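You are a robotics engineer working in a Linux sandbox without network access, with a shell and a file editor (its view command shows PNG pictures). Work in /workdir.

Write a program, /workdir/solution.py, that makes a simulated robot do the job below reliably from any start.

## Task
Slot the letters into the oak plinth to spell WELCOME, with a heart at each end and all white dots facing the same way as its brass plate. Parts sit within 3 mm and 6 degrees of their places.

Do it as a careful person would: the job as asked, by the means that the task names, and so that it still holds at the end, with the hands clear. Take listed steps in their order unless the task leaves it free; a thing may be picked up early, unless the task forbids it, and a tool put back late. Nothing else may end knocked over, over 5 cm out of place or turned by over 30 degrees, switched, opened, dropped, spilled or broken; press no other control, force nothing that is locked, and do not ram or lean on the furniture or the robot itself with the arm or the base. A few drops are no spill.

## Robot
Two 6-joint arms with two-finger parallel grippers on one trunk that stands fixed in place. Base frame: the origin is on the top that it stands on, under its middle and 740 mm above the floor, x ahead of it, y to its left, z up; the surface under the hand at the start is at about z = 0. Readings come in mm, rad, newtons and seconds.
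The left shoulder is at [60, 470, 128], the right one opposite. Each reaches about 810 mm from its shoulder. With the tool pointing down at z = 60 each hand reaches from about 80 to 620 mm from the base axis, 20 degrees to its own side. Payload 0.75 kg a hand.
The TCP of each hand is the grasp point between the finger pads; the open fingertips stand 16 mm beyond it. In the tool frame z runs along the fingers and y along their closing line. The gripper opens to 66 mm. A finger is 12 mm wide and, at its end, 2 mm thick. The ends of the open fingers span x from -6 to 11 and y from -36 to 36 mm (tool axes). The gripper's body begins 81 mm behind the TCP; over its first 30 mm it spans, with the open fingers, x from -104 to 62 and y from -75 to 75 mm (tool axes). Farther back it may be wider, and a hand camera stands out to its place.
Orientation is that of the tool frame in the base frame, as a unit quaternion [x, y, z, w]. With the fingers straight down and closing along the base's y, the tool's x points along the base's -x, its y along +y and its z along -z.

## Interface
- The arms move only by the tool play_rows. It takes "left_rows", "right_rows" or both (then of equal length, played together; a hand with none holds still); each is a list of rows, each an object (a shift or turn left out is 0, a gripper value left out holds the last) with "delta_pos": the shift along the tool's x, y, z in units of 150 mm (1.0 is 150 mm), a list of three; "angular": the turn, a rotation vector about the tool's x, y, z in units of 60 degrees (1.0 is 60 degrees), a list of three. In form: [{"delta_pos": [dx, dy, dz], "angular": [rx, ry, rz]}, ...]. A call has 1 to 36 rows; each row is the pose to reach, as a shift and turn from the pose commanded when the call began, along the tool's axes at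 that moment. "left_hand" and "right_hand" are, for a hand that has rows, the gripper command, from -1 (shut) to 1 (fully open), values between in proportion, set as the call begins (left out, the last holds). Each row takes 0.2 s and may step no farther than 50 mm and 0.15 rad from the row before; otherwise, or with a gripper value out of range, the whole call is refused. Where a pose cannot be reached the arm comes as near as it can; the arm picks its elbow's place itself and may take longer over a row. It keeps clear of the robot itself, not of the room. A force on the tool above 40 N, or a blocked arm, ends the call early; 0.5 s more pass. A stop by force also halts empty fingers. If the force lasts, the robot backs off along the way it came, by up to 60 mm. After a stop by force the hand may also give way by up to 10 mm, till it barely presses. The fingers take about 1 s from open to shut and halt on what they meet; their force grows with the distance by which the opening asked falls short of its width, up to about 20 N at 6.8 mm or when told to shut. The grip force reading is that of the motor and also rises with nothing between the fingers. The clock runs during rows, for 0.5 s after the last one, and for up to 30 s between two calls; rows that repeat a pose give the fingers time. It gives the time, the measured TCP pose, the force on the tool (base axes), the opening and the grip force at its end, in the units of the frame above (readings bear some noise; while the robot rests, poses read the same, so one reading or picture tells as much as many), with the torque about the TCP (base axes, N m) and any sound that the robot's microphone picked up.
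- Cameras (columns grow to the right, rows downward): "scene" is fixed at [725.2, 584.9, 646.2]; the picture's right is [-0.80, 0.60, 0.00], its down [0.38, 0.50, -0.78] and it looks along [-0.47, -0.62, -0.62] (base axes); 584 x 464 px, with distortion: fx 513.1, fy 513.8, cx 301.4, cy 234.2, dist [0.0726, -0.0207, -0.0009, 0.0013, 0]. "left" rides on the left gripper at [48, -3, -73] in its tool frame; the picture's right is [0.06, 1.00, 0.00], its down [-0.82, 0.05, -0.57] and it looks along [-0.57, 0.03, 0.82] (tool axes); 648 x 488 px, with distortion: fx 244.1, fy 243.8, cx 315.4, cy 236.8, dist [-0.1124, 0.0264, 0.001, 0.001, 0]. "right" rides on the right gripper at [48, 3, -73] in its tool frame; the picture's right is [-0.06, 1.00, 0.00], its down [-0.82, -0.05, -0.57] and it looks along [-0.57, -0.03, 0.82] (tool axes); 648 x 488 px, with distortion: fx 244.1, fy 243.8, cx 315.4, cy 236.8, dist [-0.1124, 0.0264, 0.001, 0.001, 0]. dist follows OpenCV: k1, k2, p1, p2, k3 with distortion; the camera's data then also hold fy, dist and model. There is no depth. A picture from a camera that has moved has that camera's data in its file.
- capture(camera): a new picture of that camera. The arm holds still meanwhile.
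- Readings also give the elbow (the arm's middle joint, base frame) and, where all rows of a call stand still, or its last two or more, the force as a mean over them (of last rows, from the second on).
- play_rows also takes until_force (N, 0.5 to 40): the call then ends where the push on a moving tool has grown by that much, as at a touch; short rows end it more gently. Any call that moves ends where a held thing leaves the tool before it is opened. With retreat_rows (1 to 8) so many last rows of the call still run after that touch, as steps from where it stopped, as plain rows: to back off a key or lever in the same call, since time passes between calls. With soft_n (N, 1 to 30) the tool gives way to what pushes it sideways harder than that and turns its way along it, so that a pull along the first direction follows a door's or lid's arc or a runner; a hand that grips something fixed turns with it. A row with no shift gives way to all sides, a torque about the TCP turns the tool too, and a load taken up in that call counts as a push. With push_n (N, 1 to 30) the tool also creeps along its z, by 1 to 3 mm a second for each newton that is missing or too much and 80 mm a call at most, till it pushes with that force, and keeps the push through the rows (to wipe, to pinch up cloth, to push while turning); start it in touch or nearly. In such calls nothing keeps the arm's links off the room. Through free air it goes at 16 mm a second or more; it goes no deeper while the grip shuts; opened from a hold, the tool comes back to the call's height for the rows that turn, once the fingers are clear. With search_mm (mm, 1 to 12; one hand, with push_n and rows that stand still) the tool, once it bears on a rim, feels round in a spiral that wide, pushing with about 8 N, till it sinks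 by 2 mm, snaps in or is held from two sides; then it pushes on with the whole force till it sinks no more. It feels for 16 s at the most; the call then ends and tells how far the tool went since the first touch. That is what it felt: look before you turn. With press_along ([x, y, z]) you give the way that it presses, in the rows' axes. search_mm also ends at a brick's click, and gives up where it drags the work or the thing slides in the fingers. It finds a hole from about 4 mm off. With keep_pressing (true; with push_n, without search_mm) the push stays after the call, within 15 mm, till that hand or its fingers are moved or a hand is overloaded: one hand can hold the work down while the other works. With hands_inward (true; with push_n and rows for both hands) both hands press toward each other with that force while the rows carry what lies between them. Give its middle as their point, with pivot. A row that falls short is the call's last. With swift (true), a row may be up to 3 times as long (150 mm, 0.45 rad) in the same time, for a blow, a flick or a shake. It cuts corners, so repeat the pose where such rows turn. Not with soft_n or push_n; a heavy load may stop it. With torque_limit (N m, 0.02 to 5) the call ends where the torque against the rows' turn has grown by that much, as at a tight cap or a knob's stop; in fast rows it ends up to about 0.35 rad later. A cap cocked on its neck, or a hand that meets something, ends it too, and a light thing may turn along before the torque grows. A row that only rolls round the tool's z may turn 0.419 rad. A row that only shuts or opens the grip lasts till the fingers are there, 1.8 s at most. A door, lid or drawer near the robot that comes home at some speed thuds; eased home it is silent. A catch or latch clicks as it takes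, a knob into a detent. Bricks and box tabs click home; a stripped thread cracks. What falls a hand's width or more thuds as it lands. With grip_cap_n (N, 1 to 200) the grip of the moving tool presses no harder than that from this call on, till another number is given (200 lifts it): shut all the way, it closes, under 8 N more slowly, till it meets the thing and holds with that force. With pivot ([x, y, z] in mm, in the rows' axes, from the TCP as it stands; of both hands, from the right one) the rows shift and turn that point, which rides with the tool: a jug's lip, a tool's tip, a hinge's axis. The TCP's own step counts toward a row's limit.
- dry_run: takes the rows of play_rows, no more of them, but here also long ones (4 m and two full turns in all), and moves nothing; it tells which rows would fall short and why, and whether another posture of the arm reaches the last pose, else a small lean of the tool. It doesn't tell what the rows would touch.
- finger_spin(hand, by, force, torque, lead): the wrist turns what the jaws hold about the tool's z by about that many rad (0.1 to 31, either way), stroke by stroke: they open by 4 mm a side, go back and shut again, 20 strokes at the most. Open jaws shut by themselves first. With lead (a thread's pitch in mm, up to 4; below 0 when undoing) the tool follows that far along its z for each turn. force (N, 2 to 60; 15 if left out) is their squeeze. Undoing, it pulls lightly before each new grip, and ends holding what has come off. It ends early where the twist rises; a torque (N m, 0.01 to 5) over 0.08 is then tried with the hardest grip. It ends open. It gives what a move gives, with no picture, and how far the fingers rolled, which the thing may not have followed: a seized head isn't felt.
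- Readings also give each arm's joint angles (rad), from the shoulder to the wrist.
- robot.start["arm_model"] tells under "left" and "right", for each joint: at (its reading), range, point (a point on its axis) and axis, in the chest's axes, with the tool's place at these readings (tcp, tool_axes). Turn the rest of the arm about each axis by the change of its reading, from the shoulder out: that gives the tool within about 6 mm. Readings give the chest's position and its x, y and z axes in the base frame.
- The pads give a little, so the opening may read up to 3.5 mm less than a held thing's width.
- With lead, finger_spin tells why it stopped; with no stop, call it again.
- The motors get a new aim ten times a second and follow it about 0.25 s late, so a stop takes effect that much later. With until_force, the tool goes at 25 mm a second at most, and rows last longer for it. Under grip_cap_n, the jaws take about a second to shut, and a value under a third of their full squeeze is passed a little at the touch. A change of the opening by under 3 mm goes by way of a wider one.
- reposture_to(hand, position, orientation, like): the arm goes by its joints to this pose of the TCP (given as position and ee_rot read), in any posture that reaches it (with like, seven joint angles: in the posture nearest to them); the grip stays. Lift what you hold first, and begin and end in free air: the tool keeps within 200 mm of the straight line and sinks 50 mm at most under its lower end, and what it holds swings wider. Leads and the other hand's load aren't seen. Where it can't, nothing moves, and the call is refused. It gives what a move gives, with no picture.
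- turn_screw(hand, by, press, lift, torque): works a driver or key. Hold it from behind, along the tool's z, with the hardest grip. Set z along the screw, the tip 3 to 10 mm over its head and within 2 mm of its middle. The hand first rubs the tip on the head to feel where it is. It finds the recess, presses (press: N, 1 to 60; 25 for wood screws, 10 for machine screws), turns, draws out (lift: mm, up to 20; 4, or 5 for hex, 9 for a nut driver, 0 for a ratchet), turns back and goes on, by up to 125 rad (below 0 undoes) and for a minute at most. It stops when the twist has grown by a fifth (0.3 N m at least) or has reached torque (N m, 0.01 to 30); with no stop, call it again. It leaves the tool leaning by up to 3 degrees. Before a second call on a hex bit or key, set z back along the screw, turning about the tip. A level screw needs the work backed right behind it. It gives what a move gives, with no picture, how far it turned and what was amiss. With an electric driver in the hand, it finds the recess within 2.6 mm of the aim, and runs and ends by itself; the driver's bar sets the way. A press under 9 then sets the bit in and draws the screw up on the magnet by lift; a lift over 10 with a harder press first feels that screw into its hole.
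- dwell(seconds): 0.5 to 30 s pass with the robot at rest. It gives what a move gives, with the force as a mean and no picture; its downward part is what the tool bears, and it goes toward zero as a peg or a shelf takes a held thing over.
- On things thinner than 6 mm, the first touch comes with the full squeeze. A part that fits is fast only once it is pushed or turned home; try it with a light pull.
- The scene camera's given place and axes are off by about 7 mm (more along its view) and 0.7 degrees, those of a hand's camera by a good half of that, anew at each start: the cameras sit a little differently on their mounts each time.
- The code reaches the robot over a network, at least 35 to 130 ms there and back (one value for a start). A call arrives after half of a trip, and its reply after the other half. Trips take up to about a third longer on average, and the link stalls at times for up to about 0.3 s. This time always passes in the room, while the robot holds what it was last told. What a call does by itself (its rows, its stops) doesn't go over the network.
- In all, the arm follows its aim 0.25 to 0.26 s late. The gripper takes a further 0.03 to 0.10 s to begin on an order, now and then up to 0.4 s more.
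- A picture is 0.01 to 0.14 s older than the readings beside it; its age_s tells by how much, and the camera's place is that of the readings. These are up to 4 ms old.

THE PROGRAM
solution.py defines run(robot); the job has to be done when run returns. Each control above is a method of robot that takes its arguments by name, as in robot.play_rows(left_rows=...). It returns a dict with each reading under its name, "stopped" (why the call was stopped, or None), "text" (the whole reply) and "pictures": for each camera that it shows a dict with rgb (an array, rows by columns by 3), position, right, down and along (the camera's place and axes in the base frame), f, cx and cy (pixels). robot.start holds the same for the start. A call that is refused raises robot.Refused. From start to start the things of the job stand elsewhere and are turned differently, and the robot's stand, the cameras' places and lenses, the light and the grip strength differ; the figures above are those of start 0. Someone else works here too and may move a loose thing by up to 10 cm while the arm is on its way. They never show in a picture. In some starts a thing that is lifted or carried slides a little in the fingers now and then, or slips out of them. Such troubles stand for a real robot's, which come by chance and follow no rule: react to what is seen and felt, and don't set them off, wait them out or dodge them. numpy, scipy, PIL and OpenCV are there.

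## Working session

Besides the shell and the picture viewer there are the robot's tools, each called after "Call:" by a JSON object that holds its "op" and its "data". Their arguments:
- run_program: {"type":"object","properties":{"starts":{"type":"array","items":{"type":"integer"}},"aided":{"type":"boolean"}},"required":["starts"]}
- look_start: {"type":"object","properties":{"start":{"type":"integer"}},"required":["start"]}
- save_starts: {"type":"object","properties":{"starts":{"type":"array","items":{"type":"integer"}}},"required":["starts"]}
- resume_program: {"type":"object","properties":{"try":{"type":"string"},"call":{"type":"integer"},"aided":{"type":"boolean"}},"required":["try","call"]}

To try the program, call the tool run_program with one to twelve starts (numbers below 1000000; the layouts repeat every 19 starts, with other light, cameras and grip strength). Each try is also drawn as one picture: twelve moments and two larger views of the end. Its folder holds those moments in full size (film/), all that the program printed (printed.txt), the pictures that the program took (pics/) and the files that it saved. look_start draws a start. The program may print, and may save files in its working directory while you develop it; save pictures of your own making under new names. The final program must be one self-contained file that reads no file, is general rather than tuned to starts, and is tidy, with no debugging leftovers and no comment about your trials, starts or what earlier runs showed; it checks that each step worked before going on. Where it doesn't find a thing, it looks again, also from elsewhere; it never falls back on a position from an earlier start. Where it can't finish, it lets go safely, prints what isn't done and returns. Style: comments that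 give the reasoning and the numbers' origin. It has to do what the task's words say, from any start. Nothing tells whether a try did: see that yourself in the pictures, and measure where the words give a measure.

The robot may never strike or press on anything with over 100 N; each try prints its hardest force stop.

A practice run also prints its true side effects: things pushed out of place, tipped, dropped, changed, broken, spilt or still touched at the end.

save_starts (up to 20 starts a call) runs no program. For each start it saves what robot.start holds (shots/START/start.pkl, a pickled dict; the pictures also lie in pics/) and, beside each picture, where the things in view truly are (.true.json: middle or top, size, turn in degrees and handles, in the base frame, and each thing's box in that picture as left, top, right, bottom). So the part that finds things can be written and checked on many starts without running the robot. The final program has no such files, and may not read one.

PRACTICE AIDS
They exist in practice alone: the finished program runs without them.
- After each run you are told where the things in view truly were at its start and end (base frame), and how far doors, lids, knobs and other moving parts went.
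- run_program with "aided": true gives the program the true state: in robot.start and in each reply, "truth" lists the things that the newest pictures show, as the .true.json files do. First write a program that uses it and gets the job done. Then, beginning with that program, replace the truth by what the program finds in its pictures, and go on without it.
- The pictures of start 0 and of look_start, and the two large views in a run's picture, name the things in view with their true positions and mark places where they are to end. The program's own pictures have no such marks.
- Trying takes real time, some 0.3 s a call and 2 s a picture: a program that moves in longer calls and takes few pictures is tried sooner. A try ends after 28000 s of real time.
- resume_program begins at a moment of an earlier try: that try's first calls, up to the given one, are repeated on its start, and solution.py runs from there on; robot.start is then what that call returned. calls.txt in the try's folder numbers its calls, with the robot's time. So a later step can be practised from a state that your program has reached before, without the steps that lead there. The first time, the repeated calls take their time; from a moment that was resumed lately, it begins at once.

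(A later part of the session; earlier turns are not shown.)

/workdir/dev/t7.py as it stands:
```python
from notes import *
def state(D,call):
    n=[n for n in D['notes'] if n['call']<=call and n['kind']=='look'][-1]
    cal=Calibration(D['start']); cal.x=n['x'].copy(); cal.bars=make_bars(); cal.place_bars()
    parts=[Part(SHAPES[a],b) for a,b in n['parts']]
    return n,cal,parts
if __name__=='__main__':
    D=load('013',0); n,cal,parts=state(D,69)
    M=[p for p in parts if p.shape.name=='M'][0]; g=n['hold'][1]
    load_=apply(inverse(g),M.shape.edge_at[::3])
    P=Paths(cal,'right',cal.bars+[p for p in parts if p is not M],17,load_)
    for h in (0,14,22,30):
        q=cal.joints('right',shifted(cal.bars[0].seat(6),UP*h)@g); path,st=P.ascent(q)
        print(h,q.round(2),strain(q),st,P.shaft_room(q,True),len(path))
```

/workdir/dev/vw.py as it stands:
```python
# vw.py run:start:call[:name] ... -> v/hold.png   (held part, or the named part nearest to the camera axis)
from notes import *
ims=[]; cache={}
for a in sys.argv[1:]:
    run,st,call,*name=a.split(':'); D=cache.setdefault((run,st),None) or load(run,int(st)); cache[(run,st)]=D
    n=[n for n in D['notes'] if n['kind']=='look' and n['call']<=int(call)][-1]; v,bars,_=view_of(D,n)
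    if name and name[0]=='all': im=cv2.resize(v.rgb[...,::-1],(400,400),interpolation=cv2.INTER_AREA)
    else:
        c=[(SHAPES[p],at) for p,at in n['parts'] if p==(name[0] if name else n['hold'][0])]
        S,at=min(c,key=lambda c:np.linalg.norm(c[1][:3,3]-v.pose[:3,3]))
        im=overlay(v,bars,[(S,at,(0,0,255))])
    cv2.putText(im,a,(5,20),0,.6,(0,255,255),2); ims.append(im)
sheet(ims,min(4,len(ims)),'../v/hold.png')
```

```bash
cd /workdir; cat src/74_held.py src/75_paths.py src/80_plan.py src/84_mover.py
```

```text
# ---------------------------------------------------------------------------
# Measuring how a part sits in the fingers
# ---------------------------------------------------------------------------

# In the tool's axes: between the fingers a part can slide and swing, but hardly more.
IN_HAND = spread_of(2.5, 0.5, 2.5, 1.0, 4.0, 1.5)


def fit_held(shape, grasp, views, bars):
    """The grasp that the views show, the first being the hand's own, and the share of the rim that they show."""
    tool = views[0].pose @ inverse(views[0].eye)
    at = tool @ inverse(grasp.tool)
    spread = adjoint(shifted(tool @ pose(at=PAD), -apply(at, shape.middle))) @ IN_HAND
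    at, share = fit_part(shape, at, views, bars, spread, (10, 6, 4, 3, 3, 2))
    return grasp.moved_to(inverse(at) @ tool), share


def edge_scores(shape, at, shifts, view, slopes):
    """For each shift of a held part: the number of its edge points that lie on steps in a view, less those that don't."""
    _, rim, points, _, normals = visible_edges(shape, at, view, [])
    pixels = view.lens(points + (shifts @ view.pose[:3, :3])[:, None])
    slope = sample(slopes, pixels)
    across = slope[..., :3] * normals[:, :1] + slope[..., 3:] * normals[:, 1:]
    # A plain edge changes the colour by 6 or more a pixel.  A rim against another letter changes only the shade.
    strength = np.maximum(rim * -(across @ TINT[shape.colour]) / 6,
                          np.minimum(np.linalg.norm(across, axis=-1) / 6, 1 - 0.3 * rim))
    return ((2 * strength.clip(0, 1) - 1) * view.inside(pixels)).sum(1)


def seek_held(shape, grasp, views):
    """Like fit_held, for a part that may have slid and swung far."""
    tool = views[0].pose @ inverse(views[0].eye)
    pad = tool @ pose(at=PAD)
    slopes = [np.dstack(np.gradient(cv2.GaussianBlur(view.rgb.astype(np.float32), (0, 0), 1.2), axis=(1, 0)))
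              for view in views]

    def scores(at, shifts):
        return sum(edge_scores(shape, at, shifts, *pair) for pair in zip(views, slopes))

    steps = np.arange(-30, 31, 1.5)
    slides = np.array([(x, 0, z) for x in steps for z in steps if np.hypot(x, z) <= 30]) @ pad[:3, :3].T
    found = []
    for swing in np.arange(-100, 101, 4) * DEG:
        at = pad @ pose(rot_y(swing)) @ inverse(grasp.tool @ pose(at=PAD))
        # The pads are still on the part.
        shifts = slides[shape.clearance(apply(inverse(at), pad[:3, 3] - slides)) < 6]
        worth = scores(at, shifts)
        found.append((worth.max(), inverse(shifted(at, shifts[worth.argmax()])) @ tool))
    fits = [fit_held(shape, grasp.moved_to(guess), views, []) for _, guess in sorted(found, key=lambda f: -f[0])[:6]]
    return max(fits, key=lambda fit: scores(tool @ inverse(fit[0].tool), np.zeros((1, 3)))[0])


# ---------------------------------------------------------------------------
# Paths.  The hand comes to every place from straight above, and crosses the
# table only at a height where nothing stands.
# ---------------------------------------------------------------------------

# The tallest thing is a letter in the plinth, at 95 mm.
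CRUISE = 122.0
# The first stretch above a place must be exactly upright, to clear a socket.
STRAIGHT = 30.0
# The least room left round the fingers, and how much more the gripper's body gets, as it is known less well.
MARGIN, BODY_DOUBT = 3.0, 4.0


class Paths:
    """Paths for one hand among obstacles.  A load is given as points in the tool's frame."""

    def __init__(self, cal, hand, things, openings, load=np.zeros((0, 3))):
        self.cal, self.hand = cal, hand
        self.obstacles = Obstacles(things)
        self.fingers, self.load = np.concatenate([finger_points(opening) for opening in openings]), load

    def room(self, q):
        """The clearance of fingers and arm."""
        tool = self.cal.tool(self.hand, q)
        return min(self.obstacles.clearance(apply(tool, self.fingers)),
                   self.obstacles.arm_clearance(self.hand, q, tool) - BODY_DOUBT)

    def load_room(self, q):
        points = apply(self.cal.tool(self.hand, q), self.load)
        return self.obstacles.clearance(points) if len(points) else np.inf

    def lowest(self, q):
        return apply(self.cal.tool(self.hand, q), np.r_[self.fingers, BODY_POINTS, self.load])[:, 2].min()

    def ascent(self, q, height=CRUISE):
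        """From q straight up to that height, and the length of the straight part.

        Where the arm is too short for that, it goes on by its shoulder alone.
        """
        rises = np.arange(0, height - self.lowest(q) + 10, 10.0)
        tools = np.array([shifted(self.cal.tool(self.hand, q), UP * rise) for rise in rises[1:]]).reshape(-1, 4, 4)
        upward = self.cal.joints(self.hand, tools)
        path = [q] + list(upward[np.cumsum(strain(upward)) < np.inf])
        straight = 10.0 * (len(path) - 1) if len(path) < len(rises) else np.inf
        while self.lowest(path[-1]) < height and len(path) < len(rises) + 4:
            path.append(path[-1] - [0, 0.02, 0, 0, 0, 0])
        return path, straight

    def shaft_room(self, q, loaded, upright=STRAIGHT):
        """The least clearance on the way up from q; the load counts once it is out of its socket."""
        path, straight = self.ascent(q)
        if straight < upright:
            return -np.inf
        return min([self.room(q) for q in path[::2]] + [self.load_room(q) for q in path[2::2] if loaded])

    def route(self, start, goal):
        """Three paths: up, across and down."""
        for height, by in ((CRUISE, []), (CRUISE + 50, []), (CRUISE, [PARK]), (CRUISE + 110, [])):
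            up, down = self.ascent(start, height)[0], self.ascent(goal, height)[0][::-1]
            across = subdivide(self.hand, [up[-1]] + by + [down[0]], 25.0)
            rooms = [min(self.room(q), self.load_room(q), self.lowest(q) - CRUISE + 25) for q in across]
            # Close to the trunk or to its own base the arm may stay as close as it is at the ends.
            if min(rooms) > min(12, rooms[0] - 2, rooms[-1] - 2):
                return up[1:], by + down[:1], down[1:]
        raise Setback("there is no clear way for the " + self.hand + " arm")


# ---------------------------------------------------------------------------
# Planning how a part gets to its socket.  An option is (cost, hand, grasp).
# ---------------------------------------------------------------------------

Step = namedtuple("Step", "cost hand grasp opening to seats socket", defaults=[None])


def leaning(tools):
    """The cost of the tool's lean, 1 at 35 degrees; infinite where the gripper would touch the table."""
    lean = np.arccos(np.clip(-tools[..., 2, 2], -1, 1))
    heights = tools[..., 2, :3] @ OUTPOSTS.T + tools[..., 2, 3:]
    clear = np.all(heights > MARGIN + np.array([0, 0, BODY_DOUBT, BODY_DOUBT]), -1) & (lean < 80 * DEG)
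    return np.where(clear, (lean / (35 * DEG)) ** 2, np.inf)


class Planner:
    """Finds the next step for a part.

    The step goes to the seat if one grasp serves at both ends.  Otherwise the part is stood on
    the table, where the other hand or another grasp can take it on.  If even that can't be
    done, it is laid down where it can be stood up from.
    """

    # What a further step is worth in the costs of grasps.
    DETOUR = 4.0

    def __init__(self, cal, arms, others, part, finger_gap, failures=()):
        """failures: the steps that have gone wrong with this part."""
        self.cal, self.arms, self.others, self.part, self.shape = cal, arms, others, part, part.shape
        self.finger_gap, self.failures = finger_gap, failures

    def next_step(self, seat, held=None, regrasp=False):
        """held: the hand and the grasp, if the part is in a hand already; regrasp: that grasp shall not seat it."""
        grasps, upright = GRASPS[self.shape.name], self.shape.rests[0]
        source = None if held else self.part.pose
        picks = [(0.0, *held)] if held else self.options(source, grasps)
        steps = [None if regrasp else self.direct(picks, source, seat)]
        if not steps[0] or steps[0].cost > 2 * self.DETOUR:
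            seatings = self.options(seat, [grasp for grasp in grasps if grasp.by_faces])
            steps.append(self.relay(picks, source, upright, seatings, seat))
        if not any(steps):
            standings = [(grasp.cost / 2 + leaning(grasp.tool), hand, grasp) for grasp in grasps for hand in HANDS]
            steps = [self.relay(picks, source, rest, standings, None) for rest in self.shape.steady_rests]
        return min(filter(None, steps), key=lambda step: step.cost, default=None)

    def last_resort(self, hand, grasp):
        """A step that lets a held part down on a free spot just as it hangs under the upright tool."""
        hanging = pose(rot_y(np.pi)) @ inverse(grasp.tool)
        points = apply(hanging, self.shape.hull_points)
        hanging = shifted(hanging, -np.r_[points.mean(0)[:2], min(points[:, 2].min(), -FINGER[0, 0] - 2 * MARGIN)])
        return self.relay([(0.0, hand, grasp)], None, hanging, [(0.0, hand, grasp)], None)

    def step(self, cost, hand, grasp, to, seats):
        return Step(cost, hand, grasp, grasp.opening(self.finger_gap), to, seats)

    def reach(self, hand, grasp, poses):
        """The cost, obstacles aside, of a grasp at a pose of the part or at each of an array of poses."""
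        tools = poses @ grasp.tool
        return grasp.cost / 2 + leaning(tools) + sum(strain(self.cal.joints(hand, pose(at=UP * rise) @ tools)) / 2
                                                     for rise in (0, STRAIGHT))

    def tightness(self, hand, grasp, at, whole=True, loaded=False):
        """The cost of the narrowest clearance on the whole way down to a grasp, or only at its end."""
        load = apply(inverse(grasp.tool), self.shape.edge_at[::3])
        # Open fingers may straddle a neighbour that the shut ones would graze.
        paths = Paths(self.cal, hand, self.others, [grasp.opening(self.finger_gap), grasp.width], load)
        q = self.cal.joints(hand, at @ grasp.tool)
        room = paths.room(q)
        if whole and room > MARGIN:
            room = paths.shaft_room(q, loaded)
        if whole and room > MARGIN and robot_clearance(apply(at @ grasp.tool, np.r_[paths.fingers, BODY_POINTS])).min() < 50:
            # The question is put for a pose 5 mm lower, as no move ends just where it should.
            lower = self.cal.joints(hand, shifted(at @ grasp.tool, -5 * UP))
            room *= strain(lower) < np.inf and self.arms[hand].may_reach(lower)
        return (max(10 - room, 0) / 5) ** 2 if room > MARGIN else np.inf

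    def mistrust(self, hand, grasp):
        """The cost of coming from within 20 degrees of the way by which a step has failed."""
        return 2.0 * sum(step.hand == hand and step.grasp.tool[:3, 2] @ grasp.tool[:3, 2] > np.cos(20 * DEG)
                         for step in self.failures)

    def options(self, at, grasps):
        found = []
        for grasp in grasps:
            for hand in HANDS if leaning(at @ grasp.tool) < np.inf else ():
                cost = self.reach(hand, grasp, at) + self.mistrust(hand, grasp)
                if cost < np.inf:
                    found.append((cost + self.tightness(hand, grasp, at, whole=False), hand, grasp))
        return [option for option in found if option[0] < np.inf]

    def direct(self, picks, source, seat):
        best = None
        bounds = [(cost + self.reach(hand, grasp, seat), hand, grasp) for cost, hand, grasp in picks if grasp.by_faces]
        for cost, hand, grasp in sorted(bounds, key=lambda option: option[0]):
            if cost < (best.cost if best else np.inf):
                cost += self.tightness(hand, grasp, seat, loaded=True)
            if cost < (best.cost if best else np.inf) and (source is None or self.tightness(hand, grasp, source) < np.inf):
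                best = self.step(cost, hand, grasp, seat, True)
        return best

    def shortlist(self, options, rest, end, loaded):
        """Of the options that serve on a rest and at their other end, the cheapest for each lean and height."""
        kept = {}
        for cost, hand, grasp in sorted(options, key=lambda option: option[0]):
            kind = (hand, apply(grasp.tool, PAD)[2] // 20, *np.round(grasp.tool[:3, :3].ravel(), 2))
            if kind not in kept and cost + leaning(rest @ grasp.tool) < np.inf:
                if end is None or self.tightness(hand, grasp, end, loaded=loaded) < np.inf:
                    kept[kind] = (cost, hand, grasp)
        return list(kept.values())

    def free_poses(self, rest):
        """Poses on the table with room round them, and their costs."""
        spots = np.array([(x, y, 0.0) for x in range(140, 561, 30) for y in range(-510, 511, 30)])
        room = np.minimum(Obstacles(self.others).box_clearance(spots, 90.0), fixed_clearance(spots + 150 * UP) - 50)
        room -= np.linalg.norm(apply(rest, self.shape.hull_points)[:, :2], axis=1).max()
        yaws = np.arange(0, 360, 15) * DEG
        poses = np.array([pose(rot_z(yaw), spot) for spot in spots[room > 8] for yaw in yaws]).reshape(-1, 4, 4)
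        # The middle of the table is seen best, and what topples there stays within reach.
        costs = (np.maximum(45 - room, 0) / 25) ** 2 + (np.linalg.norm(spots - [280, 0, 0], axis=1) / 450) ** 2
        return poses @ rest, np.repeat(costs[room > 8], len(yaws))

    def relay(self, picks, source, rest, onward, seat):
        """A step to a pose on the table from which one of the onward options can take the part."""
        picks = self.shortlist(picks, rest, source, False)
        onward = self.shortlist(onward, rest, seat, True) if picks else []
        poses, crowding = self.free_poses(rest)
        if not (onward and len(poses)):
            return None
        puts, takes = (np.transpose([cost + self.reach(hand, grasp, poses) for cost, hand, grasp in options])
                       for options in (picks, onward))
        bounds = self.DETOUR + crowding + puts.min(1) + takes.min(1)
        best = None
        for k in np.argsort(bounds)[:300]:
            if bounds[k] >= (best.cost - 0.5 if best else np.inf):
                break
            cost, (_, hand, grasp) = self.cheapest(picks, puts[k], poses[k])
            if cost < np.inf:
                cost += self.DETOUR + crowding[k] + self.cheapest(onward, takes[k], poses[k])[0]
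            if cost < (best.cost if best else np.inf):
                best = self.step(cost, hand, grasp, poses[k], False)
        return best

    def cheapest(self, options, bounds, at):
        """Of the few options that look cheapest at a pose, the one that is so among the obstacles, and its cost."""
        least, best = np.inf, options[0]
        for k in np.argsort(bounds)[:8]:
            cost = bounds[k] + self.tightness(*options[k][1:], at) if bounds[k] < least - 0.3 else np.inf
            if cost < least:
                least, best = cost, options[k]
        return least, best


# ---------------------------------------------------------------------------
# The robot at work: moving, looking, and handling the parts
# ---------------------------------------------------------------------------

# look: what fit_held made of the grasp when that was last known, to compare later pictures with.
Hold = namedtuple("Hold", "hand part grasp look", defaults=[None])


class Mover:
    """Moves one arm at a time among the known things; the other one waits at its own side."""

    def __init__(self, robot):
        self.robot = robot
        self.arms = {hand: Arm(robot, hand) for hand in HANDS}
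        self.cal = Calibration(robot.start)
        self.parts = []
        self.hold = None
        self.working = None

    def things(self, but=None):
        return self.cal.bars + [part for part in self.parts if part is not but]

    def tool(self, hand):
        return self.cal.tool(hand, self.arms[hand].q)

    def paths(self, hand, but=None):
        openings = [self.arms[hand].opening]
        if self.hold and self.hold.hand == hand:
            load = apply(inverse(self.hold.grasp.tool), self.hold.part.shape.edge_at[::3])
            return Paths(self.cal, hand, self.things(self.hold.part), openings, load)
        return Paths(self.cal, hand, self.things(but), openings)

    def travel(self, hand, goal):
        if self.working not in (None, hand):
            self.park(self.working)
        self.working = hand
        # A call for each leg keeps the lagging arm from cutting the corners.
        for leg in self.paths(hand).route(self.arms[hand].q, goal):
            if leg:
                self.arms[hand].follow(leg)

    def park(self, hand):
        self.travel(hand, PARK)
        self.working = None

    def open(self, hand, opening):
        if abs(self.arms[hand].opening - opening) > 1.5:
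            self.arms[hand].fingers(opening)

    def glide(self, hand, goal, step, learn=True):
        """Takes the tool along a straight line, by step (mm) a row."""
        start = self.tool(hand)
        shares = np.linspace(0, 1, int(gap(start, goal)[0] / 8) + 2)[1:]
        path = self.cal.joints(hand, np.array([between(start, goal, share) for share in shares]))
        if np.isnan(path).any():
            raise Setback("the place is out of reach")
        self.arms[hand].follow(path, step, learn)

    def wiggle(self, hand, goal):
        """Circles closely round a goal, which frees the joints from their friction so that a bevel can guide them."""
        turns = np.linspace(0, 1, 19)[1:]
        offsets = [2.5 * min(4 * turn, 1, 4 - 4 * turn) * rot_z(3 * np.pi * turn)[0] for turn in turns]
        self.arms[hand].follow(self.cal.joints(hand, np.array([shifted(goal, by) for by in offsets])), 6.0, learn=False)

    def shaft(self, hand, tool, but=None, short=0.0):
        """The way down from the cruising height towards a tool pose, ending so many mm short of it."""
        paths = self.paths(hand, but)
        q, end = self.cal.joints(hand, np.array([tool, shifted(tool, UP * short)]))
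        # The plan has left some room to spare, as no grasp comes out just as planned.
        if not strain(q) < np.inf or np.isnan(end).any() or paths.shaft_room(q, True, STRAIGHT - 20) < MARGIN / 3:
            raise Setback("the way down is not clear")
        return paths.ascent(end)[0][::-1]

    def settle(self, hand, goal, point):
        """Corrects the arm until a point of the tool's frame is where the goal has it."""
        # A move ends within about 1.5 mm; more corrections don't better that.
        for tolerance in (1.5, 2.0, 2.5, 5.0):
            if np.linalg.norm(apply(goal, point) - apply(self.tool(hand), point)) < tolerance:
                return
            self.glide(hand, goal, 6.0)
        raise Setback("something is in the hand's way")

    def rise(self, hand, step=45.0):
        path = self.paths(hand).ascent(self.arms[hand].q)[0]
        if len(path) > 1:
            self.arms[hand].follow(path[1:], step)
```

```bash
cd /workdir; cat src/86_scout.py src/88_handler.py src/90_job.py
```

```text
# Tool poses (x, y, z, yaw, tilt in degrees) from which the right hand's camera covers its half of the
# table from several sides, with the arm inside the table's edges.  The left hand mirrors them.
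SURVEY = [(400, -250, 220, 90, 0), (180, -370, 180, 75, -15), (310, -490, 160, 105, 0), (480, -500, 200, 105, 0),
          (450, -220, 200, 135, -45), (250, 10, 220, 75, -30), (160, -270, 200, 15, 15), (400, -180, 200, 0, 0),
          (380, -410, 200, -90, 0), (390, -380, 160, 0, -45)]


def aimed_tool(yaw, tilt, at=(0, 0, 0)):
    return pose(rot_z(yaw * DEG) @ rot_y(np.pi + tilt * DEG), at)


def listed_tool(hand, x, y, z, yaw, tilt):
    """A pose that is listed for the right hand, for either hand."""
    return aimed_tool(MIRROR[hand] * yaw, tilt, (x, MIRROR[hand] * y, z))


class Scout(Mover):
    """Finds the things and keeps track of them."""

    def __init__(self, robot):
        super().__init__(robot)
        self.bars = make_bars()
        self.plinth = self.bars[0]
        self.surveys = 0
        self.plate_found = False
        # In how many more pictures the bars may fail to show; below 0 they have to be found anew.
        self.trusted = 0

    def picture(self, camera):
        picture = self.robot.capture(camera=camera)["pictures"][camera]
        if camera == "scene":
            view = View(camera, picture)
        else:
            view = View(camera, picture, self.arms[camera].q)
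            view.mask_fingers(self.cal.eye(camera), self.arms[camera].opening)
        self.cal.place(view)
        return view

    def align(self, view):
        """Brings a hand's picture into line with the bars; False if they don't show where they should."""
        if self.hold:
            self.hold.part.pose = self.tool(self.hold.hand) @ inverse(self.hold.grasp.tool)
        view.mask_parts(self.parts)
        with self.parts_riding():
            return self.cal.absorb(view)

    def look(self, hand):
        view = self.picture(hand)
        if not self.align(view):
            self.trusted -= 1
            if self.trusted < 0:
                raise Setback("the plinth or a holder is no longer where it was")
        return view

    @contextmanager
    def parts_riding(self):
        """Meanwhile the parts that sit in a bar go where that bar goes."""
        riders = [(part, bar, inverse(bar.pose) @ part.pose) for bar in self.cal.bars for part in self.parts
                  if bar.holds(part)]
        yield
        for part, bar, at in riders:
            part.pose = bar.pose @ at

    def find_bars_again(self):
        """Finds the bars anew in the scene camera's picture, with the arms out of its way."""
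        if self.working:
            self.park(self.working)
        view = self.picture("scene")
        with self.parts_riding():
            self.place_bars([view], 5.0)
            self.cal.tie(view, swing=False)
        # If they haven't moved after all, a shadow may go on hiding them from the next few pictures.
        self.trusted = 3

    def survey(self):
        """Looks over the whole table, and finds the calibration, the bars and the parts from that."""
        # Each further survey looks from a little elsewhere.
        shift, turn = [(0, 0), (30, 12), (15, -12)][self.surveys % 3]
        self.surveys += 1
        for hand in HANDS:
            self.park(hand)
            self.open(hand, FULL_OPENING)
        views = [self.picture("scene")]
        for hand, (x, y, z, yaw, tilt) in itertools.product(HANDS, SURVEY):
            q = backward(hand, listed_tool(hand, x, y, z + shift, yaw + turn, tilt))
            if not turn or strain(q) < np.inf and Paths(self.cal, hand, [], [FULL_OPENING]).room(q) > 10:
                self.travel(hand, q)
                views.append(self.picture(hand))
        with self.parts_riding():
            self.calibrate(views)
        self.update_parts(views[1:])
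        if not self.plate_found:
            self.find_plate(views)

    def calibrate(self, views):
        # The scene camera is the better known one at first; the hands' views are hung on what it shows.
        self.place_bars(views[:1], 25.0)
        tied = [view for view in views if self.cal.tie(view, swing=view is not views[0])]
        self.place_bars(tied or views, 5.0)
        if len(self.cal.bars) < len(self.bars):
            raise Setback("the plinth and the two holders were not all found")
        for view in views[1:]:
            view.mask_fingers(self.cal.eye(view.camera), view.opening)
        self.cal.reopen()
        self.cal.commit(self.cal.fit(views, (6, 4, 3, 2)))

    def place_bars(self, views, doubt):
        """Puts the bars where the views show them.  Known ones stay the same way round, and the holders apart."""
        spots = find_bars(self.bars, views)

        def shifts(order):
            return sum(np.linalg.norm(bar.pose[:2, 3] - spot[:2]) for bar, spot in zip(self.bars, order)
                       if spot is not None and bar.pose is not None)

        for bar, spot in zip(self.bars, min(spots, [spots[0], spots[2], spots[1]], key=shifts)):
            if spot is not None:
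                if bar.pose is not None:
                    spot[2] = heading(bar.pose) + wrap(2 * (spot[2] - heading(bar.pose))) / 2
                self.cal.put_bar(bar, spot, doubt)

    def update_parts(self, views):
        """Drops the parts that the views show to be gone, and adds those that are new in them."""
        self.parts = [part for part in self.parts if not any(self.gone(part, view) for view in views)]
        found = find_parts(views, self.cal.bars, self.parts)
        self.parts += found
        for part in found:
            for view in views:
                self.weigh_dots(part, view)

    def weigh_dots(self, part, view):
        part.look_for_dots(view, self.cal.bars, [other for other in self.parts if other is not part])

    def viewpoint(self, target, azimuth, elevation, distance, swings):
        """The hand and joints that come nearest to seeing a target from that way and distance, or None."""
        turns = np.array([aimed_tool(yaw, tilt) for yaw in range(0, 360, 20) for tilt in (0, -20, 20, -40, 40, -55)])
        found = []
        for hand, swing, rise, farther in itertools.product(HANDS, swings, (0, -10, 12, 24), (1, 1.25)):
            way = rot_z(azimuth + swing * DEG) @ rot_y(-elevation - rise * DEG)[:, 0]
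            tools = pose(at=target + farther * distance * way) @ turns @ pose(at=-self.cal.eye(hand)[:3, 3])
            x, y, z = (-way @ tools[:, :3, :3]).T
            ahead, aside = np.arctan2(-x, z) / DEG, np.abs(np.arcsin(y)) / DEG
            # The picture is clear up to 24 degrees towards the fingers, and farther on between them.
            shown = (ahead > 0) & (ahead < np.where(aside < 6, 42, 24)) & (aside < 32)
            high = (tools[:, 2, :3] @ OUTPOSTS.T + tools[:, 2, 3:]).min(1) > CRUISE - 5
            joints = self.cal.joints(hand, tools)
            costs = (strain(joints) + (swing / 20) ** 2 + (rise / 12) ** 2 + 4 * (farther - 1) + (aside / 30) ** 2
                     + np.abs(joints - self.arms[hand].q).max(1) / 4 + (hand != self.working) / 2)
            found += [(costs[k], hand, joints[k]) for k in np.flatnonzero(shown & high & (costs < np.inf))]
        for _, hand, q in sorted(found, key=lambda option: option[0])[:200]:
            if Paths(self.cal, hand, self.things(), [FULL_OPENING]).room(q) > 15:
                return hand, q
        return None

    def look_at(self, target, azimuth, elevation=45 * DEG, distance=235.0, swings=(0, -20, 20, -40, 40)):
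        """A list with the view from about there; empty if no hand gets near it."""
        found = self.viewpoint(target, azimuth, elevation, distance, swings)
        if not found:
            return []
        hand, q = found
        self.travel(hand, q)
        self.open(hand, FULL_OPENING)
        return [self.look(hand)]

    def find_plate(self, views):
        """Turns the plinth's frame so that the plate is on its -y side."""
        plinth = self.plinth
        evidence = sum(plate_evidence(view, self.cal.bars, plinth, self.parts) for view in views)
        for way in (-90, 90, -60, 120, -120, 60):
            if abs(evidence) > 1.5:
                break
            for view in self.look_at(plinth.pose[:3, 3] + 15 * UP, heading(plinth.pose) + way * DEG, 42 * DEG, 280.0):
                evidence += plate_evidence(view, self.cal.bars, plinth, self.parts)
        if evidence < 0:
            self.cal.put_bar(plinth, np.r_[plinth.pose[:2, 3], heading(plinth.pose) + np.pi], 0.0)
        self.plate_found = abs(evidence) > 0.3

    def find_dots(self, part):
        """Looks at a symmetric part's faces until it is plain which of them has the dots."""
        normal = part.pose[:3, 1] * (1 if part.pose[2, 1] > 0 else -1)
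        for turn, elevation in ((0, 42), (180, 42), (25, 55), (205, 55)):
            if part.sure > 0.6:
                break
            elevation = max(elevation * DEG, min(np.arcsin(min(normal[2], 1)), 70 * DEG))
            for view in self.look_at(part.middle(), np.arctan2(normal[1], normal[0]) + turn * DEG, elevation):
                self.weigh_dots(part, view)

    def well_seen(self, part, view):
        return (np.linalg.norm(part.middle() - view.pose[:3, 3]) < 400
                and in_sight(view, self.cal.bars, apply(part.pose, part.shape.paint_points)).mean() > 0.7)

    def gone(self, part, view):
        """Whether a view shows the table where a part's paint should be."""
        points = apply(part.pose, part.shape.paint_points)
        points = points[in_sight(view, self.cal.bars, points)]
        return self.well_seen(part, view) and np.mean(view.kind_at(view.project(points)) > WOODEN) < 0.5

    def search(self, spot):
        """Looks round a spot from four sides, and brings the list of parts there up to date."""
        spot = np.r_[spot[:2], 20.0]
        self.update_parts([view for way in (0, 90, 180, 270) for view in self.look_at(spot, way * DEG, 58 * DEG, 270.0)])


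# The tenon waits this high over its socket, or over the table, for the last picture.
HOVER = 8.0
# Where the right hand shows a part, and where it looks at one that the left shows (as in SURVEY): the
# camera is then 270 mm from the part's face, and the grippers are 70 mm apart.
SHOW, WATCH = (300, -80, 200, 0, 0), (300, -78, 272, 90, -50)


class Handler(Scout):
    """Picks the parts up and puts them down."""

    def __init__(self, robot):
        super().__init__(robot)
        # Spots where a part was last known to be, and has to be sought.
        self.leads = []

    def lose(self, part, why):
        self.parts.remove(part)
        self.leads.append(part.middle())
        raise Setback(f"the {part.shape.name} {why}")

    def check_parts(self, view):
        for part in self.parts:
            if self.gone(part, view):
                self.lose(part, "is no longer where it was")

    def locate(self, part, view):
        """Fits a part anew to a close view."""
        at, share = fit_part(part.shape, part.pose, [view], self.cal.bars, AT_REST, (8, 5, 3, 2))
        if share < 0.5:
            self.lose(part, "doesn't look as expected")
        part.pose = at

    def pick(self, part, step):
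        hand, grasp, arm = step.hand, step.grasp, self.arms[step.hand]
        self.open(hand, step.opening)
        self.travel(hand, self.shaft(hand, part.pose @ grasp.tool, part)[0])
        view = self.look(hand)
        self.check_parts(view)
        self.locate(part, view)
        goal = part.pose @ grasp.tool
        arm.follow(self.shaft(hand, goal, part), 20.0)
        self.settle(hand, goal, PAD)
        arm.fingers(0.0)
        if not self.has_width(hand, grasp):
            arm.fingers(step.opening)
            self.lose(part, "is not between the fingers")
        for bar in self.cal.bars:
            self.cal.loosen(bar, 1.0 * bar.holds(part))
        self.hold = Hold(hand, part, grasp.as_closed(inverse(part.pose) @ self.tool(hand)))
        self.note_hold(self.look(hand))
        self.glide(hand, shifted(self.tool(hand), UP * STRAIGHT), 8.0)

    def has_width(self, hand, grasp):
        # The pads give by up to 3.5 mm.
        return -5 < self.arms[hand].opening - grasp.width < 2.5

    def note_hold(self, view):
        self.hold = self.hold._replace(look=fit_held(self.hold.part.shape, self.hold.grasp, [view], self.cal.bars))

    def check_hold(self):
        """Follows a small slide of the part in the fingers; a large one is a setback.

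        The hand's own camera sees the part edge on, which tells a change better than the pose itself.
        """
        hand, part, grasp, (before, share_before) = self.hold
        view = self.look(hand)
        now, share = fit_held(part.shape, grasp, [view], self.cal.bars)
        change = now.tool @ inverse(before.tool)
        ends = np.array([(0, 0, 0), apply(grasp.tool, PAD)])
        slide = np.linalg.norm(apply(change, ends) - ends, axis=1).max()
        if not self.has_width(hand, grasp) or slide > 8 or share < 0.6 * share_before:
            raise Setback(f"the {part.shape.name} has slid in the fingers")
        if slide > 1.8:
            self.hold = Hold(hand, part, grasp.moved_to(change @ grasp.tool))
            self.note_hold(view)

    def measure_hold(self):
        """Shows the held part to the other hand's camera, and finds the grasp from both hands' pictures."""
        hand, part, grasp, _ = self.hold
        viewer = other(hand)
        self.travel(hand, self.cal.joints(hand, listed_tool(hand, *SHOW)))
        self.open(viewer, FULL_OPENING)
        self.arms[viewer].follow([self.cal.joints(viewer, listed_tool(viewer, *WATCH))])
        views = [self.picture(hand), self.picture(viewer)]
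        self.arms[viewer].follow([PARK])
        for view in views:
            self.align(view)
        self.hold = Hold(hand, part, seek_held(part.shape, grasp, views)[0])
        self.note_hold(views[0])

    def put(self, step):
        hand, part = self.hold[:2]
        arm = self.arms[hand]

        def place():
            # Each picture betters the plinth's pose.
            return self.plinth.seat(step.socket) if step.seats else step.to

        def above(height):
            return shifted(place(), UP * height) @ self.hold.grasp.tool

        def height():
            return (self.tool(hand) @ inverse(self.hold.grasp.tool))[2, 3] - place()[2, 3]

        rim = SOCKET_DEPTH if step.seats else 0.0
        self.travel(hand, self.shaft(hand, above(0), short=rim + HOVER)[0])
        self.check_hold()
        arm.follow(self.shaft(hand, above(0), short=rim + HOVER), 20.0)
        self.check_hold()
        self.glide(hand, above(rim + 3), 4.0)
        if step.seats:
            self.settle(hand, above(rim + 3), inverse(self.hold.grasp.tool)[:3, 3])
            # Should the tenon catch on the rim, the soft arm presses with about 1 N for each mm that it is held back.
            self.glide(hand, above(rim - 9), 4.0, learn=False)
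            if height() > rim - 5:
                self.wiggle(hand, above(rim - 9))
            if height() > rim - 5:
                arm.feel_for_hole()
            self.cal.loosen(self.plinth, 1.0)
        for _ in range(2):
            if height() > 1.0:
                self.glide(hand, shifted(self.tool(hand), -UP * min(height() + 1, 10)), 4.0, learn=False)
        self.check_hold()
        if height() > SOCKET_DEPTH / 2:
            raise Setback(f"the {part.shape.name} doesn't go down")
        part.pose, self.hold = place(), None
        arm.fingers(step.opening)
        self.rise(hand, 20.0)
        self.locate(part, self.look(hand))


class Job(Handler):
    """Decides what to do next, until the word stands."""

    # A job takes about 14 steps.
    MOST_TURNS, MOST_SURVEYS = 100, 5

    def __init__(self, robot):
        super().__init__(robot)
        # The step under way, and how often it has been tried with the present grasp.
        self.step, self.tries = None, 0
        self.failures = []
        # How many parts two surveys have failed to find.
        self.given_up = 0

    def seated(self, k):
        return next((part for part in self.parts if part.shape.name == WORD[k]
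                     and np.all(np.array(gap(part.pose, self.plinth.seat(k))) < (3, 6 * DEG))), None)

    def missing(self):
        return (Counter(WORD + (SPARE,)) - Counter(part.shape.name for part in self.parts)).total()

    def tasks(self):
        """The open sockets, the hardest to reach first, each with the part that is to go there."""
        done = [self.seated(k) for k in range(len(WORD))]
        pairs = []
        for name in sorted(set(WORD)):
            sockets = [k for k in range(len(WORD)) if WORD[k] == name and not done[k]]
            loose = [part for part in self.parts if part.shape.name == name and part not in done]
            pairs += min((list(zip(sockets, order)) for order in itertools.permutations(loose)),
                         key=lambda match: sum(gap(self.plinth.seat(k), part.pose)[0] ** 2 for k, part in match))
        return sorted(pairs, key=lambda pair: -min(np.linalg.norm(self.plinth.seat(pair[0])[:3, 3] - shoulder)
                                                   for shoulder in SHOULDER.values()))

    def plan(self, k, part):
        held = self.hold and (self.hold.hand, self.hold.grasp)
        for finger_gap in (WIDE_GAP, NARROW_GAP):
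            planner = Planner(self.cal, self.arms, self.things(part), part, finger_gap,
                              [step for step in self.failures if step.socket == k])
            step = planner.next_step(self.plinth.seat(k), held, regrasp=bool(held) and self.tries >= 3)
            if step and not (held and self.tries >= 5):
                return step._replace(socket=k)
        step = held and planner.last_resort(*held)
        return step and step._replace(socket=k)

    def move_a_part(self):
        """Takes one part a step on; False if none can be taken."""
        tasks = self.tasks()
        while tasks:
            k, part = tasks.pop(0)
            self.find_dots(part)
            self.step, self.tries = self.plan(k, part), 0
            if self.step:
                self.pick(part, self.step)
                self.put(self.step)
                return True
            # Its neighbours may be in the way, so they come first.
            tasks.sort(key=lambda task: np.linalg.norm(task[1].middle() - part.middle()))
        return False

    def get_clear(self):
        """Gets the arms into free air after a setback."""
        for hand, arm in self.arms.items():
            if hand == self.working:
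                self.rise(hand, 20.0)
                arm.sync()
            elif np.abs(arm.q - PARK).max() > 0.2:
                arm.sync()
                arm.follow([PARK])

    def recover(self):
        """Gets clear, finds bars that have been moved, and puts down what is still in the hand."""
        self.get_clear()
        if self.trusted < 0:
            self.find_bars_again()
        if not self.hold:
            return
        hand, part, grasp, _ = self.hold
        if not self.has_width(hand, grasp):
            part.pose = self.tool(hand) @ inverse(grasp.tool)
            self.open(hand, FULL_OPENING)
            self.hold = None
            self.lose(part, "has slipped out")
        self.tries += 1
        self.measure_hold()
        self.step = self.plan(self.step.socket, part) or self.step
        self.put(self.step)

    def inspect(self):
        """Looks the finished word over from the side; False if a part then turns out not to be seated."""
        unseen = [self.seated(k) for k in (1, 4, 7, 0, 2, 3, 5, 6, 8)]
        while unseen:
            target = unseen[0]
            views = (self.look_at(target.middle(), heading(self.plinth.pose) - np.pi / 2, swings=(0, -20, 20))
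                     or self.look_at(target.middle(), heading(self.plinth.pose) + np.pi / 2, swings=(0, -20, 20)))
            for view, part in itertools.product(views, list(unseen)):
                if self.well_seen(part, view):
                    self.locate(part, view)
                    self.weigh_dots(part, view)
                    unseen.remove(part)
            unseen = [part for part in unseen if part is not target]
        return not self.open_sockets()

    def advance(self):
        """Does the next thing; False when there is nothing more that can be done."""
        if self.leads:
            self.search(self.leads.pop())
        elif self.missing() > self.given_up and self.surveys < self.MOST_SURVEYS:
            self.survey()
            self.given_up = self.missing() if self.surveys > 1 else 0
        elif self.move_a_part():
            pass
        elif not self.open_sockets():
            return not self.inspect()
        elif self.surveys < self.MOST_SURVEYS:
            self.survey()
        else:
            return False
        return True

    def open_sockets(self):
        return [k for k in range(len(WORD)) if not self.seated(k)]

    def work(self):
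        for arm in self.arms.values():
            arm.sync()
        upset = False
        for _ in range(self.MOST_TURNS):
            try:
                if upset:
                    self.recover()
                    upset = False
                elif not self.advance():
                    return
            except Setback as setback:
                print(f"Setback: {setback}.")
                upset = True
                if self.step:
                    self.failures.append(self.step)

    def let_go(self):
        """Lowers a part that is still held until it touches the table at a free spot, and opens the hand."""
        hand, part, grasp, _ = self.hold
        step = Planner(self.cal, self.arms, self.things(part), part, NARROW_GAP).last_resort(hand, grasp)
        goal = step.to @ grasp.tool if step else self.tool(hand)
        self.travel(hand, self.paths(hand).ascent(self.cal.joints(hand, goal))[0][-1])
        self.glide(hand, goal, 8.0)
        self.open(hand, FULL_OPENING)
        self.hold = None

    def finish(self):
        """Leaves the hands empty and clear, and tells what isn't done."""
        for _ in range(3):
            try:
                self.get_clear()
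                if self.hold:
                    self.let_go()
                if self.working:
                    self.park(self.working)
                break
            except Setback as setback:
                print(f"Setback: {setback}.")
        left = [f"{WORD[k]} (socket {k + 1})" for k in self.open_sockets()]
        print("Not done: " + ", ".join(left) + " not seated." if left else "Done: all nine parts are seated.")


def run(robot):
    job = Job(robot)
    job.work()
    job.finish()
```

```bash
cd /workdir; cat build.sh dev/hooks.py dev/trace.py dev/sum.py dev/lg.sh; cat notes.py t7.py vw.py
```

```text
#!/bin/bash
# build.sh        -> final solution.py ; build.sh dev -> with the logging hooks appended
cd /workdir; cat src/*.py > dev/sol.py
if [ "$1" = dev ]; then cat dev/sol.py dev/hooks.py > solution.py; elif [ "$1" = final ]; then cp dev/sol.py solution.py; fi


# ---- development only: record every call for replay, log the steps, keep states for resuming ----
import pickle as _pickle, time as _time, traceback as _tb, os as _os, functools as _ft
_LOG = open("log.txt", "w")
_REC = None
np.set_printoptions(linewidth=220, suppress=True, precision=1)


def _say(*a):
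    print(f"[{len(_REC.log)}]", *a, file=_LOG, flush=True)


class _Recorder:
    def __init__(self, robot):
        self._robot, self.start, self.Refused, self.log = robot, robot.start, robot.Refused, []

    def __getattr__(self, name):
        def call(**kw):
            try:
                r = getattr(self._robot, name)(**kw)
            except self.Refused as e:
                self.log.append((name, kw, e.args and str(e)))
                _say("REFUSED", name, e)
                raise
            keep = dict(r)
            keep["pictures"] = {c: {k: v for k, v in p.items() if k != "rgb"} for c, p in (r.get("pictures") or {}).items()}
            self.log.append((name, kw, keep))
            if r.get("stopped"):
                _say("STOPPED", r["stopped"])
            return r
        return call


exec(open("/workdir/dev/trace.py").read())
_run = run


def run(robot):
    global _REC
    _REC = rec = _Recorder(robot)
    t = _time.time()
    try:
        _run(rec)
    except Exception:
        _say("CRASH", _tb.format_exc())
        print("CRASH", _tb.format_exc()[-900:])
    _pickle.dump(dict(start=robot.start, log=rec.log, notes=_NOTES), open("rec.pkl", "wb"))
    _say("END real", round(_time.time() - t))
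    0 and print("real", round(_time.time() - t), "cpu", round(_time.process_time()), "calls", len(rec.log))
_NOTES = []
def _wrap(cls, name):
    def deco(f):
        old = getattr(cls, name)
        setattr(cls, name, lambda self, *a, **k: f(self, lambda: old(self, *a, **k), *a, **k))
    return deco
def _tw(t): return to_twist(t) * np.r_[1, 1, 1, [1 / DEG] * 3]
def _ps(at): return f"{at[:3,3]} yaw {heading(at)/DEG:.0f} up {np.round(at[2,:3]*100).astype(int)}"
def _truth(w, part):
    r = next((r for n, k, r in _REC.log[::-1] if n == "capture"), {})
    c = [t for t in r.get("truth") or [] if "dotted" in t["name"] and np.linalg.norm(part.middle() - t["centre"]) < 30]
    if not c: return ""
    t = min(c, key=lambda t: np.linalg.norm(part.middle() - t["centre"]))
    return f"TRUTH d {part.middle() - t['centre']} dyaw {wrap(heading(part.pose) - t['yaw']*DEG)/DEG:.1f} tilt {t['tilt']} (est {np.arccos(min(1,part.pose[2,2]))/DEG:.1f})"
def _note(kind, w, **kw):
    _NOTES.append(dict(kind=kind, call=len(_REC.log), x=w.cal.x.copy(), bars=[b.pose.copy() for b in w.cal.bars], parts=[(p.shape.name, p.pose.copy()) for p in w.parts], **kw))
@_wrap(Scout, "survey")
def _(w, go, *a):
    go(); _say("SURVEY", [_ps(b.pose) for b in w.cal.bars])
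    for p in w.parts: _say("   ", p.shape.name, _ps(p.pose), round(p.sure, 1))
@_wrap(Scout, "align")
def _(w, go, v):
    old = [b.pose for b in w.cal.bars]; ok = go(); w.last_view = v; hand = v.camera
    for a, b in zip(old, w.cal.bars):
        d = _tw(inverse(a) @ b.pose)[[0, 1, 5]]
        if np.abs(d * [1, 1, 4]).max() > 1.5: _say("  MOVED", b.number, d)
    _note("look", w, pose=v.pose.copy(), hand=hand, eye=w.cal.eye(hand), hold=w.hold and (w.hold.part.shape.name, w.hold.grasp.tool.copy(), w.hold.hand))
    _say("  look", hand, [tuple(map(int, b.agreement(v))) for b in w.cal.bars], "slack", v.slack * np.r_[1, 1, 1, [1 / DEG] * 3]); return ok
@_wrap(Scout, "search")
def _(w, go, spot):
    _say("SEARCH", spot); old = list(w.parts); go()
    _say("   found", [(p.shape.name, _ps(p.pose), round(p.sure, 1)) for p in w.parts if p not in old], "total", len(w.parts))
@_wrap(Scout, "find_dots")
def _(w, go, p):
    s = p.sure; go()
    if s != p.sure: _say("DOTS", p.shape.name, round(s, 2), round(p.sure, 2))
@_wrap(Handler, "pick")
def _(w, go, p, s):
    _say(f"PICK {p.shape.name}->{s.socket} {s.hand} {'A' if s.grasp.by_faces else 'B'} pad {apply(s.grasp.tool, PAD)} x {s.grasp.tool[:3,0]} lean {np.arccos(-(p.pose@s.grasp.tool)[2,2])/DEG:.0f}>{np.arccos(-(s.to@s.grasp.tool)[2,2])/DEG:.0f} cost {s.cost:.1f}", "SEAT" if s.seats else _ps(s.to))
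    go(); a = w.arms[s.hand]; _say("  held", a.opening, a.grip, "off plan", _tw(inverse(s.grasp.tool) @ w.hold.grasp.tool))
@_wrap(Handler, "locate")
def _(w, go, p, v, *a):
    old = p.pose.copy()
    try: go()
    finally: _say("  locate", p.shape.name, _tw(inverse(old) @ p.pose), "share %.2f" % fit_part(p.shape, p.pose, [v], w.cal.bars, AT_REST, (2,))[1], _truth(w, p))
_fh, _FITS = fit_held, []
def fit_held(shape, grasp, views, bars):
    _FITS.append(_fh(shape, grasp, views, bars)); return _FITS[-1]
def _held_truth(w):
    h = w.hold; h.part.pose = w.tool(h.hand) @ inverse(h.grasp.tool); return _truth(w, h.part)
@_wrap(Handler, "note_hold")
def _(w, go, *a):
    go(); h = w.hold; _say("  note", _tw(h.grasp.tool @ inverse(h.look[0].tool)), "share %.2f" % h.look[1], _held_truth(w))
@_wrap(Handler, "check_hold")
def _(w, go, *a):
    old = w.hold; del _FITS[:]
    try: go()
    finally: _FITS and _say("  check" + "*" * (w.hold is not old), _tw(old.look[0].tool @ inverse(_FITS[0][0].tool)), "share %.2f/%.2f" % (_FITS[0][1], old.look[1]), _held_truth(w))
    if _os.path.exists("/workdir/dev/FORCE") and not w.tries: raise Setback("forced")
@_wrap(Handler, "measure_hold")
def _(w, go, *a):
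    old = w.hold.grasp.tool; go(); _say("  MEASURED", _tw(old @ inverse(w.hold.grasp.tool)), "pad", apply(w.hold.grasp.tool, PAD))
@_wrap(Handler, "put")
def _(w, go, s):
    if w.tries: _say("PUT again", "SEAT" if s.seats else _ps(s.to), "cost %.1f" % s.cost)
    go()
@_wrap(Mover, "wiggle")
def _(w, go, hand, goal):
    go(); _say("  WIGGLE", w.tool(hand)[:3, 3] - goal[:3, 3], "F", w.arms[hand].force)
@_wrap(Scout, "find_bars_again")
def _(w, go):
    old = [b.pose for b in w.bars]; go(); _say("BARS", [_tw(inverse(a) @ b.pose)[[0, 1, 5]] for a, b in zip(old, w.bars)])
@_wrap(Arm, "feel_for_hole")
def _(a, go):
    go(); _say("  FEEL", [l[-60:] for l in _REC.log[-2][2]["text"].split("\n") if "touch" in l])
@_wrap(Mover, "glide")
def _(w, go, hand, goal, *a, **k):
    go(); t = w.tool(hand); _say("    glide miss", t[:3, 3] - goal[:3, 3], "ang %.1f" % (gap(t, goal)[1] / DEG), "z %.1f" % t[2, 3], "F", w.arms[hand].force)
_se = Setback.__init__
_COUNT = []
def _init(self, *a):
    _say("SETBACK", *a); _COUNT.append(1); Exception.__init__(self, *a)
    if len(_COUNT) > 14: raise RuntimeError("dev limit")
Setback.__init__ = _init
print = lambda *a, _p=print, **k: None if str(a[0]).startswith("Setback") else _p(*a, **k)
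# sum.py RUN [starts] : compact event list of the logs
import sys,glob,re
for d in sorted(glob.glob(f'/workdir/runs/{sys.argv[1]}_start*'),key=lambda d:int(d.split('start')[1])):
    if sys.argv[2:] and d.split('start')[1] not in sys.argv[2:]: continue
    out=[]
    for l in open(d+'/log.txt'):
        m=re.match(r'\[(\d+)\] +(\S+) ?(.*)',l)
        if not m: continue
        c,k,r=m.groups()
        if k=='SURVEY': out.append(f'SURVEY@{c}')
        elif k=='PICK': w=r.split(); out.append(f"{w[0]}{w[1][0]}{'B' if w[2]=='B' else ''}{'' if 'SEAT' in r else '(t)'}")
        elif k=='check*': out.append('~')
        elif k=='FEEL': out.append('f')
        elif k=='WIGGLE': out.append('w')
        elif k=='MOVED': out.append('mv'+r[0])
        elif k=='BARS': out.append('BARS')
        elif k=='MEASURED': out.append('m')
        elif k=='PUT': out.append('again'+('' if 'SEAT' in r else '(t)'))
        elif k=='SEARCH': out.append('search')
        elif k=='SETBACK': out.append(f"[{c} {r.replace('the ','')[:48]}]")
        elif k in('CRASH','REFUSED'): out.append(f'{k}@{c}')
        elif k=='END': out.append(f'END@{c} {r}')
    print(d.split('/')[-1],' '.join(out)[:1500],'\n')
#!/bin/bash
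# lg.sh RUN START FROM TO [exclude-regex]
grep -vE "${5:-XXXX}" /workdir/runs/$1_start$2/log.txt | awk -F'[][]' -v a=$3 -v b=$4 '$2>=a && $2<=b' | sed 's/  */ /g; s/\[ /[/g' | cut -c1-${W:-150}cat: notes.py: No such file or directory
cat: t7.py: No such file or directory
cat: vw.py: No such file or directory
```

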